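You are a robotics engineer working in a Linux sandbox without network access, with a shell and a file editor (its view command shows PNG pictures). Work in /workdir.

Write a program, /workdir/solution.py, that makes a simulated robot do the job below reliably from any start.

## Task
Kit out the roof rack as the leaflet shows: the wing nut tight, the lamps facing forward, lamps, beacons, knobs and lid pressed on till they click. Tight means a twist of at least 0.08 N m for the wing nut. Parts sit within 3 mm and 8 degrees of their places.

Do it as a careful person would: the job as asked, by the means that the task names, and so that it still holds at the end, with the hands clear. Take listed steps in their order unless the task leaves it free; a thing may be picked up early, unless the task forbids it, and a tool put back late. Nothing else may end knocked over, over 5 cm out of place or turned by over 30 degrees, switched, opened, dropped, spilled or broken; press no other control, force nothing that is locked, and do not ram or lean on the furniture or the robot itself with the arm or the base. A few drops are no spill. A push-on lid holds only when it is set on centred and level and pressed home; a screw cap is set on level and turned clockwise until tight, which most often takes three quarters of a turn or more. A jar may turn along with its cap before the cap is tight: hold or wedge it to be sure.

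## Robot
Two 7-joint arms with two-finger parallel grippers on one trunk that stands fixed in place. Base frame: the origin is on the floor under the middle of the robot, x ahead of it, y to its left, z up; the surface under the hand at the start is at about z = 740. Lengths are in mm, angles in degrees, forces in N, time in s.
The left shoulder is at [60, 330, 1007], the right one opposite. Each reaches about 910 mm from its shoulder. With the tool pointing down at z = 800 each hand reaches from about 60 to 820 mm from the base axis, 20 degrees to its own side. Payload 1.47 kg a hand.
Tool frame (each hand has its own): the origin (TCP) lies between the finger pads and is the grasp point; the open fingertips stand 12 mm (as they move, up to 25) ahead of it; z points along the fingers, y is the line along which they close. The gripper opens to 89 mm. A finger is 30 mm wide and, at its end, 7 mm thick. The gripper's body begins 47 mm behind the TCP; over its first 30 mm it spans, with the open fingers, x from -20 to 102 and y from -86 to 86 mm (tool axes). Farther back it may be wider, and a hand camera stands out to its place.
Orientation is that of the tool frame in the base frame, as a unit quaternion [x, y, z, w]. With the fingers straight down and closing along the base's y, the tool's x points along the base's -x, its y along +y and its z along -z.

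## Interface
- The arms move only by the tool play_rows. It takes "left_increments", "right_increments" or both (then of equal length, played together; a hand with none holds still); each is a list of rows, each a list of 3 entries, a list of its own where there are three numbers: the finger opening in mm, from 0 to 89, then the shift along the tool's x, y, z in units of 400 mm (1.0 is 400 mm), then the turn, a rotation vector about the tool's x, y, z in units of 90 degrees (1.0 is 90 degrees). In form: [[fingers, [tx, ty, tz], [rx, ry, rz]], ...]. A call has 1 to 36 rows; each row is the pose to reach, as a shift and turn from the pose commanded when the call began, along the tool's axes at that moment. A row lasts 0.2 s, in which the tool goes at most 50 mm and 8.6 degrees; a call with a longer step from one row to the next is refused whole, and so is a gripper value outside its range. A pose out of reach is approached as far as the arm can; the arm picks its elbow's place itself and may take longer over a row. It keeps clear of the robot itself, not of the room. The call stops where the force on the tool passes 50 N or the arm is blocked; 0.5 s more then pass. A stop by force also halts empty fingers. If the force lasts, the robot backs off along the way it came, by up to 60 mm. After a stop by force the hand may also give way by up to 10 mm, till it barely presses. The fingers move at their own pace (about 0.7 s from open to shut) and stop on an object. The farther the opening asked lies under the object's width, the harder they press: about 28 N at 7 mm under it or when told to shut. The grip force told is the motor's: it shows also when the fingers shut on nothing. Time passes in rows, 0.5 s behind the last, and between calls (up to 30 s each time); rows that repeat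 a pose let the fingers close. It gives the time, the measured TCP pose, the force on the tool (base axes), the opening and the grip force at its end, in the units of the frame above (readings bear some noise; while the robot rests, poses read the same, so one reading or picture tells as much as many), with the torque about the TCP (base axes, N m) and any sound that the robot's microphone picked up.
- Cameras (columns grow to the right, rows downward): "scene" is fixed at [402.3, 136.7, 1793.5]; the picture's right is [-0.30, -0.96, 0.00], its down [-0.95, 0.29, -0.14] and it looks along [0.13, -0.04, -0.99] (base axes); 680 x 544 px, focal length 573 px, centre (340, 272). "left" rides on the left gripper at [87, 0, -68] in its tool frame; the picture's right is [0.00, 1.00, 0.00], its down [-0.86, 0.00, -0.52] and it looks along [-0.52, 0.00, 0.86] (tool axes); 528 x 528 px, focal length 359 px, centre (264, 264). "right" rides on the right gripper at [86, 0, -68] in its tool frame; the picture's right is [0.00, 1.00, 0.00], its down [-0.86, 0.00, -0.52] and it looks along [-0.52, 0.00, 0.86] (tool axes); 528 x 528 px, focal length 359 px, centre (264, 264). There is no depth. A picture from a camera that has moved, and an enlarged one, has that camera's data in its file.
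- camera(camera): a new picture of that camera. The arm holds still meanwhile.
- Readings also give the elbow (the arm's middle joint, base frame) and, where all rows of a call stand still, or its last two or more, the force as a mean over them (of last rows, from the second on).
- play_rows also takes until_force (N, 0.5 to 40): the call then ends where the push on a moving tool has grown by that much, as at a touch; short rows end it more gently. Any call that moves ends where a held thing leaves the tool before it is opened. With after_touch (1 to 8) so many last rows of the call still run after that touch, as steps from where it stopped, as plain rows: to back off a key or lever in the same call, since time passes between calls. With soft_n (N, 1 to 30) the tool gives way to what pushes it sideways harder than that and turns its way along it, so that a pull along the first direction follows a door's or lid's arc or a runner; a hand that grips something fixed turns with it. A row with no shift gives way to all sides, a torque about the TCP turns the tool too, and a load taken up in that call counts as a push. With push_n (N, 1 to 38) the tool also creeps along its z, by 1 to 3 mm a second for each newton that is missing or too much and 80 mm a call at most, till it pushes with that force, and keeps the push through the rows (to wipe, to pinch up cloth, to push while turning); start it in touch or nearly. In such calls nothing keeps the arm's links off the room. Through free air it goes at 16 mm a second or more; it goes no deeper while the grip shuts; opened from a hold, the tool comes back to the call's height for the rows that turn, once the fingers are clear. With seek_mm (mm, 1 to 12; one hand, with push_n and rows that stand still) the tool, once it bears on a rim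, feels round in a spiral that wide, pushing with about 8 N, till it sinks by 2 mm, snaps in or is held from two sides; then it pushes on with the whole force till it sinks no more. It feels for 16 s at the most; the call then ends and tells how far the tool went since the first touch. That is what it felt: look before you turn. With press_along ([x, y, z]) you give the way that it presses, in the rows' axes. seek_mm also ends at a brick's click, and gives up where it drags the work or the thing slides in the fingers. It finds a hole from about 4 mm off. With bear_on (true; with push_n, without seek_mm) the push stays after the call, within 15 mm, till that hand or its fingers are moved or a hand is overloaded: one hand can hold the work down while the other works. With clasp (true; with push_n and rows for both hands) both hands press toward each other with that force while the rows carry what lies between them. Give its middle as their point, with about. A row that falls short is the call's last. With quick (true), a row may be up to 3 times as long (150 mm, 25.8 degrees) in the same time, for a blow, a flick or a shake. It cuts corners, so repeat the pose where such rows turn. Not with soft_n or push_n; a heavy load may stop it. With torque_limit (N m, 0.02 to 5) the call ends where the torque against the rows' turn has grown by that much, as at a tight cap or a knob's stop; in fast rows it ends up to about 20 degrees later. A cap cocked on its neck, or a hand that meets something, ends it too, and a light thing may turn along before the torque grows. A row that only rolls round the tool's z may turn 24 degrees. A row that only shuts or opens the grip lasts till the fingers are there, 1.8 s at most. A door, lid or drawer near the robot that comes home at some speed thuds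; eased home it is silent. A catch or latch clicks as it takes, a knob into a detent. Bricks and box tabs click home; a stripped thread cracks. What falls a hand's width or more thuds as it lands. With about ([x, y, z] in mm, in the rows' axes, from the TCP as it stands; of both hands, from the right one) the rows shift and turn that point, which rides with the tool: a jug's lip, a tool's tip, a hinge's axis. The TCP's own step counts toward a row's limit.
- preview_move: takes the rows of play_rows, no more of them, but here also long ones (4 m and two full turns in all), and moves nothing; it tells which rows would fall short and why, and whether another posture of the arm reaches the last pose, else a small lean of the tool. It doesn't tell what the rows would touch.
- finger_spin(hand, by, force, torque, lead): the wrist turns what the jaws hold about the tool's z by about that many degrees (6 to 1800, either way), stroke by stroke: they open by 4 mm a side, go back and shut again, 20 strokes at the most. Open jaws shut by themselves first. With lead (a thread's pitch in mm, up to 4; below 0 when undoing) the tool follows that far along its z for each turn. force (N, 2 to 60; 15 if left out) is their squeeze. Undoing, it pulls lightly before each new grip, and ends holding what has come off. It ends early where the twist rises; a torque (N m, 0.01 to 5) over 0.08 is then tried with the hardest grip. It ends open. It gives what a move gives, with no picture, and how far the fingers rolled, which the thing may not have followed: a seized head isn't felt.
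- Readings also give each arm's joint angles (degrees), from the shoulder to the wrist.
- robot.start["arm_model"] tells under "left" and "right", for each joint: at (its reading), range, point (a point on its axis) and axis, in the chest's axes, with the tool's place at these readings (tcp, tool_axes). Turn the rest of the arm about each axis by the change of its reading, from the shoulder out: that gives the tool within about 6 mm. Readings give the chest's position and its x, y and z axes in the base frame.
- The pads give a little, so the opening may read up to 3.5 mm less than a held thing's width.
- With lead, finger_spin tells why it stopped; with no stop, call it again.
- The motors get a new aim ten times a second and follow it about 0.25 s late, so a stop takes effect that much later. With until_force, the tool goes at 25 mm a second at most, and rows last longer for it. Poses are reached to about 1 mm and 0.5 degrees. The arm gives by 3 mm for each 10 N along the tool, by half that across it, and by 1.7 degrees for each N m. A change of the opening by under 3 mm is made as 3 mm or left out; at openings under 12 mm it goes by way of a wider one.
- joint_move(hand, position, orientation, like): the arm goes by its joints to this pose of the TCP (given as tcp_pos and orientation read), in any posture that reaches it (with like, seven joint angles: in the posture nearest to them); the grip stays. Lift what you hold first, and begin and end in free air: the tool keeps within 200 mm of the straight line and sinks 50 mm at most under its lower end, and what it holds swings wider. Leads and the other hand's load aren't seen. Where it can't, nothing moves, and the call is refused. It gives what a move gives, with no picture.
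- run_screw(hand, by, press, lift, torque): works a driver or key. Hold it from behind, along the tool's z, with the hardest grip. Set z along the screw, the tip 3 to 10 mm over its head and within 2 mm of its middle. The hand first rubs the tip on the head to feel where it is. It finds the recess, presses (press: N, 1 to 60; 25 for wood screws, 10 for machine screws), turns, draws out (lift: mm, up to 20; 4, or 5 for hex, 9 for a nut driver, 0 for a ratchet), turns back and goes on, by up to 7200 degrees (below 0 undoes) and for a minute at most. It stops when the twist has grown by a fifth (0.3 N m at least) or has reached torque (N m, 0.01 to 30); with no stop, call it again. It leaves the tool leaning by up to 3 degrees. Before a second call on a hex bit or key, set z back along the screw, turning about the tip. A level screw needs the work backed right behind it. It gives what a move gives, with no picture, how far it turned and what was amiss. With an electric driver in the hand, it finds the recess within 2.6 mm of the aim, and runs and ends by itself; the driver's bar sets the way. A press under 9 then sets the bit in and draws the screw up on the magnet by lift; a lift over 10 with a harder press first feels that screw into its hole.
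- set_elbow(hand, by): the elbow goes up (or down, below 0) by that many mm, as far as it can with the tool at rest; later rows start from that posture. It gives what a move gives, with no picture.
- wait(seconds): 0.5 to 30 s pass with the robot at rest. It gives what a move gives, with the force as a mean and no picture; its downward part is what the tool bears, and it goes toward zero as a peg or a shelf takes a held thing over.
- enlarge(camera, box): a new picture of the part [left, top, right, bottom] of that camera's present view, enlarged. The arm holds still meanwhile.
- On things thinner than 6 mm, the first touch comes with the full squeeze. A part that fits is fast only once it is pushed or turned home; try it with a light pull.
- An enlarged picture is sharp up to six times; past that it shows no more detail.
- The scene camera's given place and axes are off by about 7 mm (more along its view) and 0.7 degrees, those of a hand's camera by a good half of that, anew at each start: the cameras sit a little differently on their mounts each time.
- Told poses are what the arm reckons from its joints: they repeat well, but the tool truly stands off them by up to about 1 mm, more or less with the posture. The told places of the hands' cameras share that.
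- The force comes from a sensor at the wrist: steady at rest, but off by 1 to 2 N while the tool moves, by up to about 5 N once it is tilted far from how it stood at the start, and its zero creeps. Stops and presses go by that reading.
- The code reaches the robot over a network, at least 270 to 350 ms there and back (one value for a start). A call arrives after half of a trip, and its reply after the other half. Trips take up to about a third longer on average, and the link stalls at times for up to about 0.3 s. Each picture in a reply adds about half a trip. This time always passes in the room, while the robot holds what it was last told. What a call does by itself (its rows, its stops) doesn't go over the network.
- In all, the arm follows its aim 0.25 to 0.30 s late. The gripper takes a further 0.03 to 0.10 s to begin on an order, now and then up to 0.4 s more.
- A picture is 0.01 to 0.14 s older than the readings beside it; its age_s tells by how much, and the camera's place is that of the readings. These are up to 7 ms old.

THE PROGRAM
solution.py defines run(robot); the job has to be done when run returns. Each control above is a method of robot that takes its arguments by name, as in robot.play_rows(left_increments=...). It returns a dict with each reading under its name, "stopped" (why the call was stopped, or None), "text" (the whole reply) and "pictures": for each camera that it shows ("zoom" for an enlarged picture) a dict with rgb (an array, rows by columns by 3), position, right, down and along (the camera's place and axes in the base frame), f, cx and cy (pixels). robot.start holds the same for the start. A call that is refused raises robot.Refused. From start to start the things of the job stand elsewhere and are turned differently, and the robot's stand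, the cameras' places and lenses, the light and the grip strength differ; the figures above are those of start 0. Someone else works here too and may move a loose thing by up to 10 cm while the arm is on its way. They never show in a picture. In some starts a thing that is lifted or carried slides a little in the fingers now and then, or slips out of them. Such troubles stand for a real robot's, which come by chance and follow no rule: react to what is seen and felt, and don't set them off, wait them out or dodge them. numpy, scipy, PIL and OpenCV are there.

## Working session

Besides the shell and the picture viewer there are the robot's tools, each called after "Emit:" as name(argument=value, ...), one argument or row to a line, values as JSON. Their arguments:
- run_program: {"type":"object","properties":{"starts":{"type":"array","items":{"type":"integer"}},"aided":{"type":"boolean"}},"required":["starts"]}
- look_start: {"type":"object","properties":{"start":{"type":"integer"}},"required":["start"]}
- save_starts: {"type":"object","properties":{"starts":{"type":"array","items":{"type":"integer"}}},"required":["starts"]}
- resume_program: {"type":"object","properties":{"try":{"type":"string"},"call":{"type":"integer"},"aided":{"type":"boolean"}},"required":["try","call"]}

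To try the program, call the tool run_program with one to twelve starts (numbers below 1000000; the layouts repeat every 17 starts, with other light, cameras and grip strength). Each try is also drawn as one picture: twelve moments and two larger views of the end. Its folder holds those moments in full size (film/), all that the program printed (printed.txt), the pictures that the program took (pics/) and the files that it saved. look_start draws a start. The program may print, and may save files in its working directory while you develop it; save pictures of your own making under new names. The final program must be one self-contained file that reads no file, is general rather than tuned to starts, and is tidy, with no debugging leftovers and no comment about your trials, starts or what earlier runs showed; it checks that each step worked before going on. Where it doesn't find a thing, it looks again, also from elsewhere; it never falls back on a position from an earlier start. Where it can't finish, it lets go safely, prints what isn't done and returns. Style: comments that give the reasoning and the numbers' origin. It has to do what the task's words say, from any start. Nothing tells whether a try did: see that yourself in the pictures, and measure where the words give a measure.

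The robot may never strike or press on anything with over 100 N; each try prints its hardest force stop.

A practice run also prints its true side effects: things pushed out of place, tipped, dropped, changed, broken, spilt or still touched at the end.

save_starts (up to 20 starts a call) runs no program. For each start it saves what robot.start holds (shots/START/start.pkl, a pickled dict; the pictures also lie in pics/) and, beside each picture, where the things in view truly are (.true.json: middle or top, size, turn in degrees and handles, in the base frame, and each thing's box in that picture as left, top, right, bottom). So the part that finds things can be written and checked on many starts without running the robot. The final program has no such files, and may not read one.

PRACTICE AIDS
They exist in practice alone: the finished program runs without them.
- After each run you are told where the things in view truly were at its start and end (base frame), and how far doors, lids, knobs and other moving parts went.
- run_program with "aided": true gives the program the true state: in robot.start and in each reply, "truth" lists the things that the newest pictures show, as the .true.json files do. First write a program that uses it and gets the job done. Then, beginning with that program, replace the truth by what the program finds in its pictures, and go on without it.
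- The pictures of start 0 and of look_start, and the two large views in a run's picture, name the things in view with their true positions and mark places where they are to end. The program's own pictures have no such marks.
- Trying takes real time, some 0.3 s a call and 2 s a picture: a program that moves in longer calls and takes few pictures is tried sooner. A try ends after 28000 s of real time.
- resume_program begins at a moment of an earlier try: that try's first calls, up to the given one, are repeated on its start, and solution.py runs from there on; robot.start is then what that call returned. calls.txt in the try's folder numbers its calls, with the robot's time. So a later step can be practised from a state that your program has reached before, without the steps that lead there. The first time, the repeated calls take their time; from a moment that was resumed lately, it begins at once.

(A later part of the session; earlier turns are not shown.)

View /workdir/view/a.png

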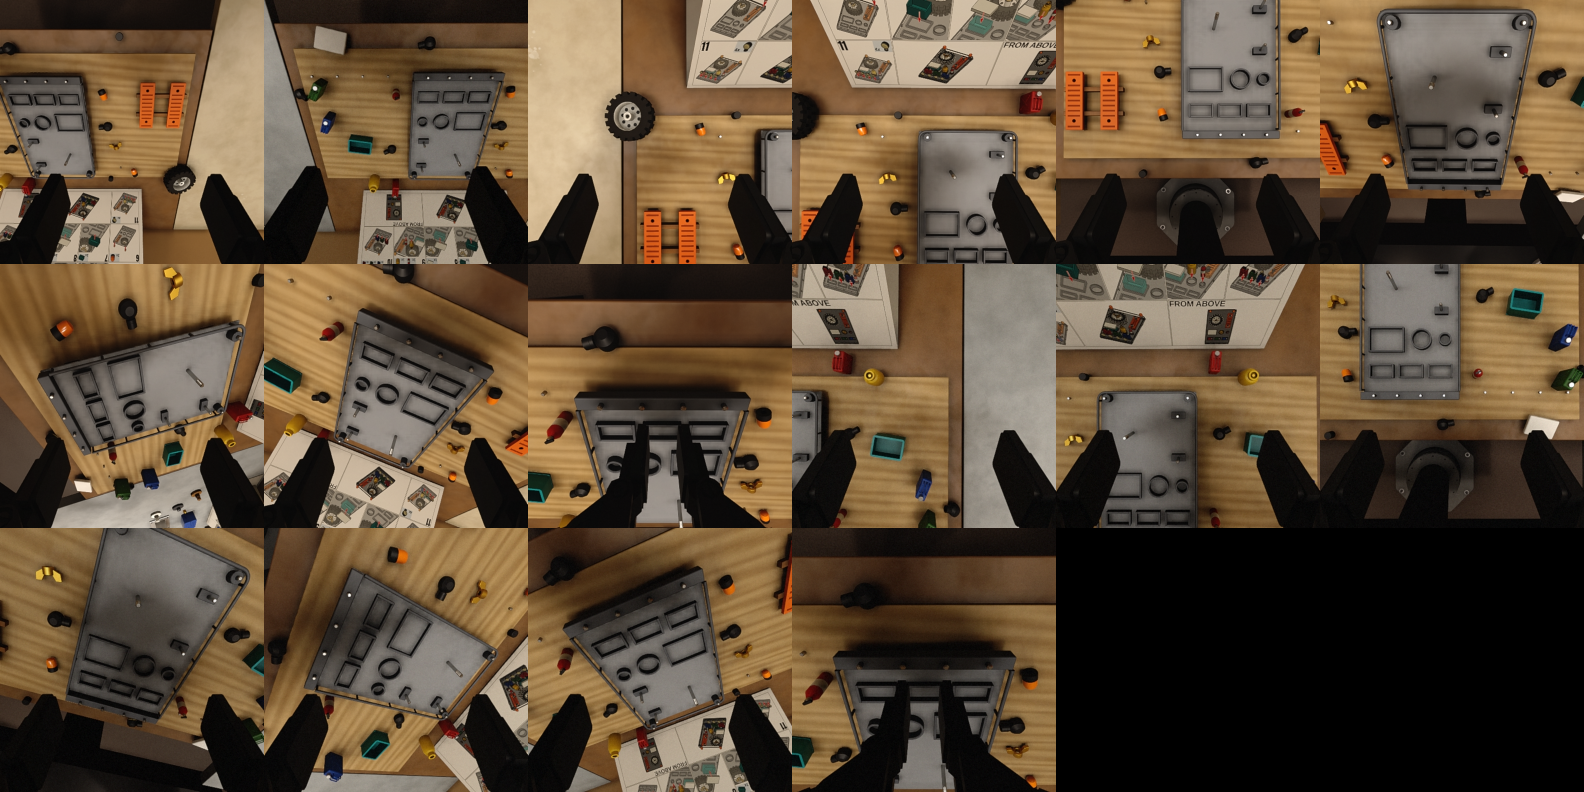

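```bash
cd /workdir; ls; wc -l src/*.py dev/*.py; cat build.sh; cat solution.py
```

```text
build.sh
dev
pics
runs
shots
solution.py
src
start0
view
   181 src/a_geometry.py
   198 src/b_models.py
   170 src/c_vision.py
   251 src/d_scene.py
   167 src/e_finder.py
   249 src/f_arm.py
   141 src/g_planner.py
   184 src/h_eyes.py
   134 src/i_job.py
    16 dev/cal.py
    34 dev/col.py
    41 dev/data.py
    30 dev/det.py
     4 dev/ed.py
  1660 dev/final.py
    60 dev/fingerfit.py
    57 dev/fitdev.py
    20 dev/he.py
    73 dev/hooks.py
    53 dev/kin.py
    62 dev/lib0.py
     9 dev/m.py
    12 dev/mont.py
    31 dev/mosaic.py
    12 dev/om.py
    20 dev/ortho.py
    76 dev/partfit.py
    22 dev/pf2.py
    28 dev/plan.py
    72 dev/rackfit.py
    23 dev/rv.py
  1675 dev/sol.py
    15 dev/st.py
    26 dev/st2.py
    18 dev/steps.py
     7 dev/t.py
    73 dev/t2.py
    27 dev/win.py
  5931 total
#!/bin/bash
cd /workdir; cat src/*.py > dev/sol.py; grep -v '# DEV$' dev/sol.py > dev/final.py
exec(open('/workdir/dev/sol.py').read()); exec(open('/workdir/dev/hooks.py').read())
def experiment(job,arm,part,move,step,tool,end):
    checkpoint(job,'held_'+part.kind.name.split()[-1])
    arm.move(raised(tool,step.lead+2),5)
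    arm.move(raised(tool,-3),2,until_force=4)
    note('left',(arm.tool-tool)[:3,3])
    if arm.tool[2,3]-tool[2,3]>2:
        arm.play([arm.tool]*2,push_n=10,seek_mm=3,press_along=list(arm.tool[:3,:3].T@-Z))
        note('left',(arm.tool-tool)[:3,3])
    job.let_go(arm,move.width+RELEASE_PLAY,job.way_out(tool,move.width,part,end))
def run(robot):
    job=begin(robot)
    job.eyes.survey()
    checkpoint(job,'survey')
    job.do(STEPS[0])
    checkpoint(job,'wheel')
```

```bash
cd /workdir; cat src/a_geometry.py src/b_models.py
```

```text
import collections
import contextlib
import functools
import itertools

import cv2
import numpy as np
from scipy import ndimage
from scipy.spatial import ConvexHull
from scipy.spatial.transform import Rotation, Slerp

# ---------------------------------------------------------------------------------------------
# Poses: 4 x 4 matrices, lengths in mm, angles in degrees unless said otherwise.
# ---------------------------------------------------------------------------------------------

X, Y, Z = np.eye(3)


def unit(v):
    return v / np.linalg.norm(v, axis=-1, keepdims=True)


def pose(R=np.eye(3), p=(0, 0, 0)):
    T = np.eye(4)
    T[:3, :3], T[:3, 3] = R, p
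    return T


def poses(R, p):
    T = np.tile(np.eye(4), (len(p), 1, 1))
    T[:, :3, :3], T[:, :3, 3] = R, p
    return T


def shift(x, y=None, z=None):
    return pose(p=x if y is None else (x, y, z))


def turn(axis, degrees):
    return pose(Rotation.from_rotvec(unit(np.asarray(axis, float)) * degrees, degrees=True).as_matrix())


def nudge(step):
    """The pose of a small step: a shift in mm, then a rotation vector in degrees."""
    return pose(Rotation.from_rotvec(step[3:], degrees=True).as_matrix(), step[:3])


def inverse(T):
    return pose(T[:3, :3].T, -T[:3, :3].T @ T[:3, 3])


def moved(T, points):
    return points @ T[:3, :3].T + T[:3, 3]


def rotation_vector(T):
    return Rotation.from_matrix(T[..., :3, :3]).as_rotvec(degrees=True)


def angle_between(a, b):
    return np.degrees(np.arccos(np.clip(np.sum(unit(a) * unit(b), -1), -1, 1)))


def swing(a, b):
    """The shortest turn that takes direction a to direction b."""
    axis = np.cross(a, b)
    if np.linalg.norm(axis) < 1e-9:
        axis = np.cross(a, X if abs(unit(a)[0]) < 0.9 else Y)
    return turn(axis, angle_between(a, b))


def about(point, T):
    return shift(point) @ T @ shift(-np.asarray(point))


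# ---------------------------------------------------------------------------------------------
# Shapes: unions of convex pieces, each given by its corners.
# ---------------------------------------------------------------------------------------------

def box(xs, ys, zs):
    return np.array(list(itertools.product(xs, ys, zs)), float)


def circle(radius, z, at=(0, 0), n=32):
    a = np.arange(n) * 2 * np.pi / n
    return np.stack([at[0] + radius * np.cos(a), at[1] + radius * np.sin(a), np.full(n, z)], 1)


def lathe(profile, at=(0, 0), n=32):
    """A round piece from its (radius, height) profile."""
    return np.vstack([circle(r, z, at, n) for r, z in profile])


def rounded(length, width, radius, z, at=(0, 0)):
    """The outline of a rectangle with round corners."""
    a = np.radians([q * 90 + s for q in range(4) for s in (0, 22.5, 45, 67.5, 90)])
    sx, sy = np.repeat([1, -1, -1, 1], 5), np.repeat([1, 1, -1, -1], 5)
    return np.stack([at[0] + sx * (length / 2 - radius) + radius * np.cos(a),
                     at[1] + sy * (width / 2 - radius) + radius * np.sin(a), np.full(20, z)], 1)


def hull_planes(pieces):
    """The bounding planes of each piece, as rows of an outward normal and an offset."""
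    equations = [ConvexHull(piece).equations for piece in pieces]
    return [e[np.unique(e.round(4), axis=0, return_index=True)[1]] for e in equations]


def hidden(planes, points, eye, margin):
    """Which points the pieces with these planes, grown by the margin, hide from the eye."""
    result = np.zeros(len(points), bool)
    for e in planes:
        here, there = points @ e[:, :3].T + (e[:, 3] - margin), e[:, :3] @ eye + (e[:, 3] - margin)
        near = np.nonzero(~(here[:, there > 0] > 0).any(1))[0]
        here = here[near]
        cross = here / np.where(here == there, 1e-9, here - there)
        result[near] |= np.where(here > 0, cross, 0).max(1) < np.where(there > 0, cross, 1).min(1)
    return result


class Shape:
    """Convex pieces, plus closed level outlines on their faces (holes, hollows, colour borders).

    All edges are cut into samples. A sample shows in a picture where one of its two faces
    looks toward the camera and the other away, or where both show and meet at a sharp angle.
    """

    def __init__(self, pieces, outlines=(), spacing=1.5):
        self.pieces = pieces
        self.corners = np.vstack(pieces)
        self.planes = hull_planes(pieces)
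        self.starts = np.cumsum([0] + [len(piece) for piece in pieces])
        self.centres = np.array([piece.mean(0) for piece in pieces])
        ends, faces, first = [], [], 0
        for piece in pieces:
            hull = ConvexHull(piece)
            normals = hull.equations[:, :3]
            for f, k in zip(*np.nonzero(hull.neighbors > np.arange(len(normals))[:, None])):
                g = hull.neighbors[f, k]
                if normals[f] @ normals[g] < 0.9999:
                    ends.append(np.delete(hull.simplices[f], k) + first)
                    faces.append([normals[f], normals[g]])
            first += len(piece)
        solid = len(ends)
        for line, normal in outlines:
            for k in range(len(line)):
                ends.append([first + k, first + (k + 1) % len(line)])
                faces.append([normal, normal])
            first += len(line)
        nodes = np.vstack([self.corners] + [line for line, _ in outlines])
        ends, faces = np.array(ends), np.array(faces, float)
        span = nodes[ends[:, 1]] - nodes[ends[:, 0]]
        length = np.linalg.norm(span, axis=1)
        count = np.ceil(length / spacing).astype(int)
        edge = np.repeat(np.arange(len(ends)), count)
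        share = np.concatenate([(np.arange(n) + 0.5) / n for n in count])
        points = nodes[ends[edge, 0]] + share[:, None] * span[edge]
        sharp = (np.sum(faces[:, 0] * faces[:, 1], 1) < np.cos(np.radians(28))) | (np.arange(len(ends)) >= solid)
        # An edge that lies inside another piece, or flush with it, does not show.
        keep = (self.depth(points + 0.05 * unit(faces[edge].sum(1))) > 0) | (edge >= solid)
        edge = edge[keep]
        self.points, self.faces, self.sharp = points[keep], faces[edge], sharp[edge]
        self.along, self.weight = unit(span[edge]), (length / count / spacing)[edge]
        self.ends, self.share = ends[edge], share[keep]  # DEV
        self.middle = (self.corners.min(0) + self.corners.max(0)) / 2
        self.radius = np.linalg.norm(self.corners - self.middle, axis=1).max()

    def drop(self, unwanted):
        """Leaves out the samples of edges that the real thing does not have."""
        for name in 'points', 'faces', 'sharp', 'along', 'weight':
            setattr(self, name, getattr(self, name)[~unwanted])

    def depth(self, points):
        """Roughly how far the points lie outside the shape; below zero inside."""
        return np.min([(points @ e[:, :3].T + e[:, 3]).max(1) for e in self.planes], 0)

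    def showing(self, eye):
        """The samples that show from the eye."""
        facing = np.einsum('nij,nj->ni', self.faces, unit(eye - self.points))
        rim = facing[:, 0] * facing[:, 1] < 0
        index = np.nonzero(rim | (self.sharp & (facing.min(1) > 0.15)))[0]
        return index[~hidden(self.planes, self.points[index], eye, -0.08)]


# ---------------------------------------------------------------------------------------------
# The hand, in the tool frame. Sizes are measured from pictures of it.
# ---------------------------------------------------------------------------------------------

def fingertip(gap):
    """How far the fingertips stand ahead of the TCP: they swing on links 55 mm long."""
    return -29.9 + np.sqrt(55 ** 2 - (gap / 2 - 9) ** 2)


def finger_poses(gap):
    return [shift(0, side * gap / 2, fingertip(gap)) @ turn(Z, 90 - 90 * side) for side in (1, -1)]


def slab(width, top, tip, radius, ys):
    return np.vstack([rounded(width, tip - top, radius, y, (0, (top + tip) / 2))[:, [0, 2, 1]] for y in ys])


# Pad, plate and rib of one finger, from the middle of the pad's lower edge.
FINGER = Shape([slab(29.2, -38, -1.3, 2.7, (0.1, 2.1)), slab(31.8, -42, 0, 4, (2.1, 7)),
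                slab(15.6, -45, -8.8, 4.6, (7, 14))], spacing=1)
FINGER.drop(FINGER.points[:, 2] < -30)

# The hand camera as the robot tells it: picture's right, down and along, and its place.
MOUNT = shift(86.5, 0, -68) @ turn(Y, -31.16) @ turn(Z, 90)


def jaw_pieces(gap):
    """Both fingers and the links that carry them, as plain blocks."""
    half, tip = gap / 2, fingertip(gap)
    pivots = [(20, -76), (35, -91), (half + 11, tip - 46), (half + 26, tip - 61)]
    links = np.array([(x, y + 8 * np.cos(a), z + 8 * np.sin(a)) for x in (-19, 19) for y, z in pivots
                      for a in np.arange(8) * np.pi / 4])
    jaw = [box((-15, 15), (half, half + 7), (tip - 42, tip)),
           box((-8, 8), (half + 7, half + 14), (tip - 45, tip - 8)), links]
    return jaw + [piece * [1, -1, 1] for piece in jaw]


# The gripper's body and flange, the box on its back, the camera and its bracket.
BODY_PIECES = [np.vstack([box((-22, 22), (-52, 52), [-47]), box((-38, 38), (-53, 53), (-150, -185))]),
               box((-57, -30), (-18, 18), (-119, -82)),
               moved(shift(92, 0, -83) @ turn(Y, -31), box((-14, 14), (-14, 14), (-14, 14))),
               box((30, 100), (-14, 14), (-125, -90))]


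# ---------------------------------------------------------------------------------------------
# The rack and what stands fixed round it, measured from pictures. The rack's frame lies in the
# middle of its deck: x from the lamp bar to the beacon posts, y to the left of that.
# ---------------------------------------------------------------------------------------------

TABLE, BOARD, BAR = -30, -21, 13


def pin(at, radius, foot, top):
    return lathe([(radius, foot), (radius, top - 0.7), (radius - 0.7, top)], at, 16)


def frame(at, length, width, height):
    """Four walls, 2.9 mm thick, round a hollow."""
    (x, y), a, b = at, length / 2, width / 2
    return ([box((x - a - 2.9, x + a + 2.9), (y + s * b, y + s * (b + 2.9)), (0, height)) for s in (1, -1)]
            + [box((x + s * a, x + s * (a + 2.9)), (y - b, y + b), (0, height)) for s in (1, -1)])


def rail(start, end):
    section = moved(swing(Z, np.subtract(end, start)), circle(2.2, 0, n=16))
    return np.vstack([section + start, section + end])


STUD, COOLER_FRAME, BIG_RING, SMALL_RING = (58, 27), (-32, 42), (-32, -18), (-32, -58)
LADDER_PINS, POSTS = [(17, -52), (89, -52)], [(118, 68), (118, -68)]
CAN_FRAMES, LAMP_PINS = [(-86, y) for y in (50, 0, -50)], [(-128, y) for y in (57, 19, -19, -57)]

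RACK = Shape([pin(STUD, 2.9, 0, 41), box((-134.8, -121.3), (-81.7, 81.7), (0, BAR)),
              lathe([(17.5, 0), (17.5, 9)], BIG_RING), lathe([(10.9, 0), (10.9, 9)], SMALL_RING),
              rail((-120, 82, 11.3), (124, 82, 11.3)), rail((-120, -82, 11.3), (124, -82, 11.3)),
              rail((129.2, -72, 11.3), (129.2, 72, 11.3))]
             + [box((x - 5.9, x + 5.9), (y - 11.9, y + 11.9), (0, 7)) for x, y in LADDER_PINS]
             + [pin(at, 2.45, 7, 27) for at in LADDER_PINS]
             + [lathe([(6.8, 0), (6.8, 13)], at) for at in POSTS] + [pin(at, 2.3, 13, 19.3) for at in POSTS]
             + [pin(at, 2.45, BAR, 20) for at in LAMP_PINS]
             + frame(COOLER_FRAME, 37.1, 55.2, 6.2)
             + [wall for at in CAN_FRAMES for wall in frame(at, 18.15, 36.25, 7)],
             [(circle(15, 9, BIG_RING), Z), (circle(8.4, 9, SMALL_RING), Z)], spacing=2.5)

# The deck, the ladders' two trestles and the five spare pins in the board.
DECK = box((-135, 133), (-85, 85), (BOARD, 0))
FIXTURES = ([box((x - 3.4, x + 3.4), (187, 303), (BOARD, BOARD + 10)) for x in (-45.3, -89)]
            + [pin(at, 2.5, BOARD, BOARD + 9) for at in
               [(-122, -130), (-122, -182), (-122, -232), (-122, -283), (120, 150)]])
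BOARD_X, BOARD_Y, TABLE_FRONT, TABLE_SIDE = (-171.5, 157.5), (-304.5, 304.5), -211, 333

# The things on the next tables are not looked at, so the hands keep out of these blocks.
NEXT_DOOR = [box(xs, (side * 415, side * 630), (TABLE, TABLE + height))
             for side in (1, -1) for xs, height in (((-200, 400), 45), ((150, 400), 320))]

# The leaflet on its foot, from the middle of its lower edge. It leans back by 25 to 33 degrees
# and is 420 mm wide; this block holds all of that.
LEAFLET = np.array([(x, y, z) for y in (-222, 222) for x, z in ((-3, 0), (140, 315), (200, 315), (200, 0))], float)


# ---------------------------------------------------------------------------------------------
# The loose parts, measured from pictures. Each stands on z = 0 as it will on the rack.
# ---------------------------------------------------------------------------------------------

# A hold: the direction that the fingers close along, the part's width there, the patch that the
# pads bear on (ranges of x, y and z, midway between them), and whether it is firm enough for mounting.
Hold = collections.namedtuple('Hold', 'closing width xs ys zs firm', defaults=[True])
NIL = (0, 0)


class Kind:
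    """A kind of part.

    pieces: (colour, corners), the colour that marks the part first; 'pale' is for small grey or
    white pieces, which show poorly in the shade. fold: in how many turns about its z it looks
    the same, 0 for any. rests: which of its directions can point up when it lies still.
    rock: by how many degrees it may lean when it is let go and still fall on its foot, about
    half its tipping angle. rolls: whether it can lie on any side."""

    def __init__(self, name, pieces, fold, rests, holds, rock=0, rolls=False, outlines=()):
        self.name, self.fold, self.rests, self.holds, self.rock, self.rolls = name, fold, rests, holds, rock, rolls
        self.colours = [colour for colour, _ in pieces]
        self.shape = Shape([corners for _, corners in pieces], outlines, spacing=1.0)
        self.height = self.shape.corners[:, 2].max()


def block(length, width, foot, top, radius):
    """A block with all its edges rounded."""
    steps = [(1, 0), (0.3, 0.3), (0, 1)]
    levels = [(inset, foot + rise * radius) for inset, rise in steps] + [(i, top - r * radius) for i, r in steps]
    return np.vstack([rounded(length - 2 * inset * radius, width - 2 * inset * radius,
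                              max(radius * (1 - inset), 0.2), z) for inset, z in levels])


def jerry_can(colour):
    handles = np.array([(x, y, z) for x, z in ((-16, 40), (-13.6, 46.7), (3.1, 46.7), (5.3, 40)) for y in (-6, 6)])
    can = Kind(colour + ' can', [(colour, block(35, 17, 0, 40.2, 2.5)), (colour, handles),
                                 ('pale', lathe([(4.1, 40.2), (4.1, 45.7)], (11.4, 0), 16))],
               1, [Z, Y, -Y, X, -X], 
               [Hold(Y, 17, (-14, 14), NIL, (3, 37)), Hold(X, 35, NIL, (-6, 6), (3, 37)),
                Hold(Z, 46.7, (-12, 2), (-5, 5), (23.4, 23.4), False)], rock=8)
    # The three thin handles have no outline that a block could match.
    can.shape.drop((can.shape.points[:, 2] > 40.1) & (can.shape.points[:, 0] < 6))
    return can


def lamp_head(profile):
    return moved(shift(0, 0, 21) @ turn(Y, 90), lathe(profile))


WING = np.array([(x, y, z) for x, z in ((5.8, 2.3), (14.9, 6.9), (15.9, 15.7), (9.2, 15.7), (5.1, 8.5))
                 for y in (-2, 2)])

WHEEL = Kind('wheel', [('black', lathe([(43, 0), (43, 30)], n=48)), ('pale', lathe([(24.6, 29), (24.6, 30.2)], n=48))],
             0, [Z], [Hold(Y, 84, NIL, NIL, (2, 29))], outlines=[(circle(r, 30.3), Z) for r in (7.2, 3.3)])
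NUT = Kind('wing nut', [('yellow', lathe([(7, 0), (7, 8.6)])), ('yellow', WING), ('yellow', WING * [-1, 1, 1])],
           2, [Z, Y, -Z], 
           [Hold(Y, 14, NIL, NIL, (1, 8.5)), Hold(X, 31.8, NIL, (-2, 2), (11, 15.7), False),
            Hold(Z, 15.7, (-13, 13), (-2, 2), (7.9, 7.9), False)], rock=22,
           outlines=[(circle(4.1, 0), -Z), (circle(3.3, 8.6), Z)])
LADDER = Kind('sand ladder', [('orange', box((-52, 52), (-14.8, 14.8), (0, 6)))],
              2, [Z], [Hold(Y, 30, (-12, 12), NIL, (0.5, 6))], outlines=[(circle(3.3, 6, (x, 0), 16), Z) for x in (-36, 36)])
KNOB = Kind('knob', [('black', lathe([(7, 0), (7, 12.3)]))],
            0, [Z, -Z, X], [Hold(Y, 14, NIL, NIL, (0.5, 12)), Hold(Z, 12.3, (-5, 5), (-5, 5), (6.2, 6.2), False)],
            rock=25, rolls=True, outlines=[(circle(3.6, 0), -Z)])
BEACON = Kind('beacon', [('orange', lathe([(7.5, 9), (7.5, 17), (6, 21), (2.5, 22)])), ('black', lathe([(8, 0), (8, 9)]))],
              0, [Z, X], [Hold(Y, 15.5, NIL, NIL, (1, 17)), Hold(Z, 22, (-2, 2), (-2, 2), (11, 11), False)],
              rock=18, rolls=True)
COOLER = Kind('cooler', [('teal', np.vstack([rounded(54, 36, 4, z) for z in (1, 26)]))],
              2, [Z, -Z, X, Y], [Hold(Y, 36, (-22, 22), NIL, (3, 26)), Hold(X, 54, NIL, (-13, 13), (3, 26))], rock=15,
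              outlines=[(rounded(47.8, 29.8, 0.3, 26), Z)])
LID = Kind('lid', [('white', np.vstack([rounded(55, 37, 2.7, z) for z in (6, 11.2)])),
                   ('white', box((-23.5, 23.5), (-14.5, 14.5), (0, 6)))],
           2, [Z, -Z], [Hold(Y, 37, (-22, 22), NIL, (6.5, 11.2)), Hold(X, 55, NIL, (-13, 13), (6.5, 11.2))])
EXTINGUISHER = Kind('extinguisher', [('red', lathe([(7.6, 25.3), (7.6, 31.5), (2.7, 38)])),
                                     ('red', lathe([(7.6, 0.5), (7.6, 14.3)])),
                                     ('pale', lathe([(7.6, 14.3), (7.6, 25.3)])),
                                     ('pale', lathe([(2.6, 38), (2.6, 42.8)], n=16)),
                                     ('black', box((-3, 7), (-1.5, 1.5), (42.8, 45.2)))],
                    1, [Z, X, -X, Y, -Y], 
                    [Hold(turn(Z, yaw)[:3, 0], 15, NIL, NIL, (2, 31)) for yaw in range(0, 180, 15)], rock=7, rolls=True)
BOTTLE = Kind('gas bottle', [('yellow', lathe([(14, 0.5), (14, 30.7), (11, 37.5), (7, 40)])),
                             ('yellow', lathe([(8, 40), (8, 47)]))],
              0, [Z, X], [Hold(Y, 27.5, NIL, NIL, (2, 30)), Hold(Z, 46.5, (-6, 6), (-6, 6), (23.7, 23.7), False)],
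              rock=14, rolls=True, outlines=[(circle(5.4, 47), Z)])
CANS = [jerry_can(colour) for colour in ('red', 'green', 'blue')]
# The lamp's lens looks along its -x.
LAMP = Kind('lamp', [('black', lamp_head([(11.1, -7.7), (10, 4), (5, 8.1)])), ('black', lathe([(6, 0), (6, 10.1)])),
                     ('pale', lamp_head([(9.5, -7.9), (9.5, -7.5)]))],
            1, [X, Z, -X, Y, -Y], 
            [Hold(X, 16, NIL, (-4, 4), (17, 25)), Hold(Y, 21.5, (-7.5, 4), NIL, (21, 21), False),
             Hold(Z, 32, (-7.5, 4), NIL, (16, 16), False)], rock=6)

# What the kit holds, the big and plainly coloured things first: that is the order of searching.
KIT = ([WHEEL, COOLER, LID, LADDER, LADDER] + CANS
       + [BOTTLE, EXTINGUISHER, BEACON, BEACON, NUT] + [LAMP] * 4 + [KNOB] * 2)
```

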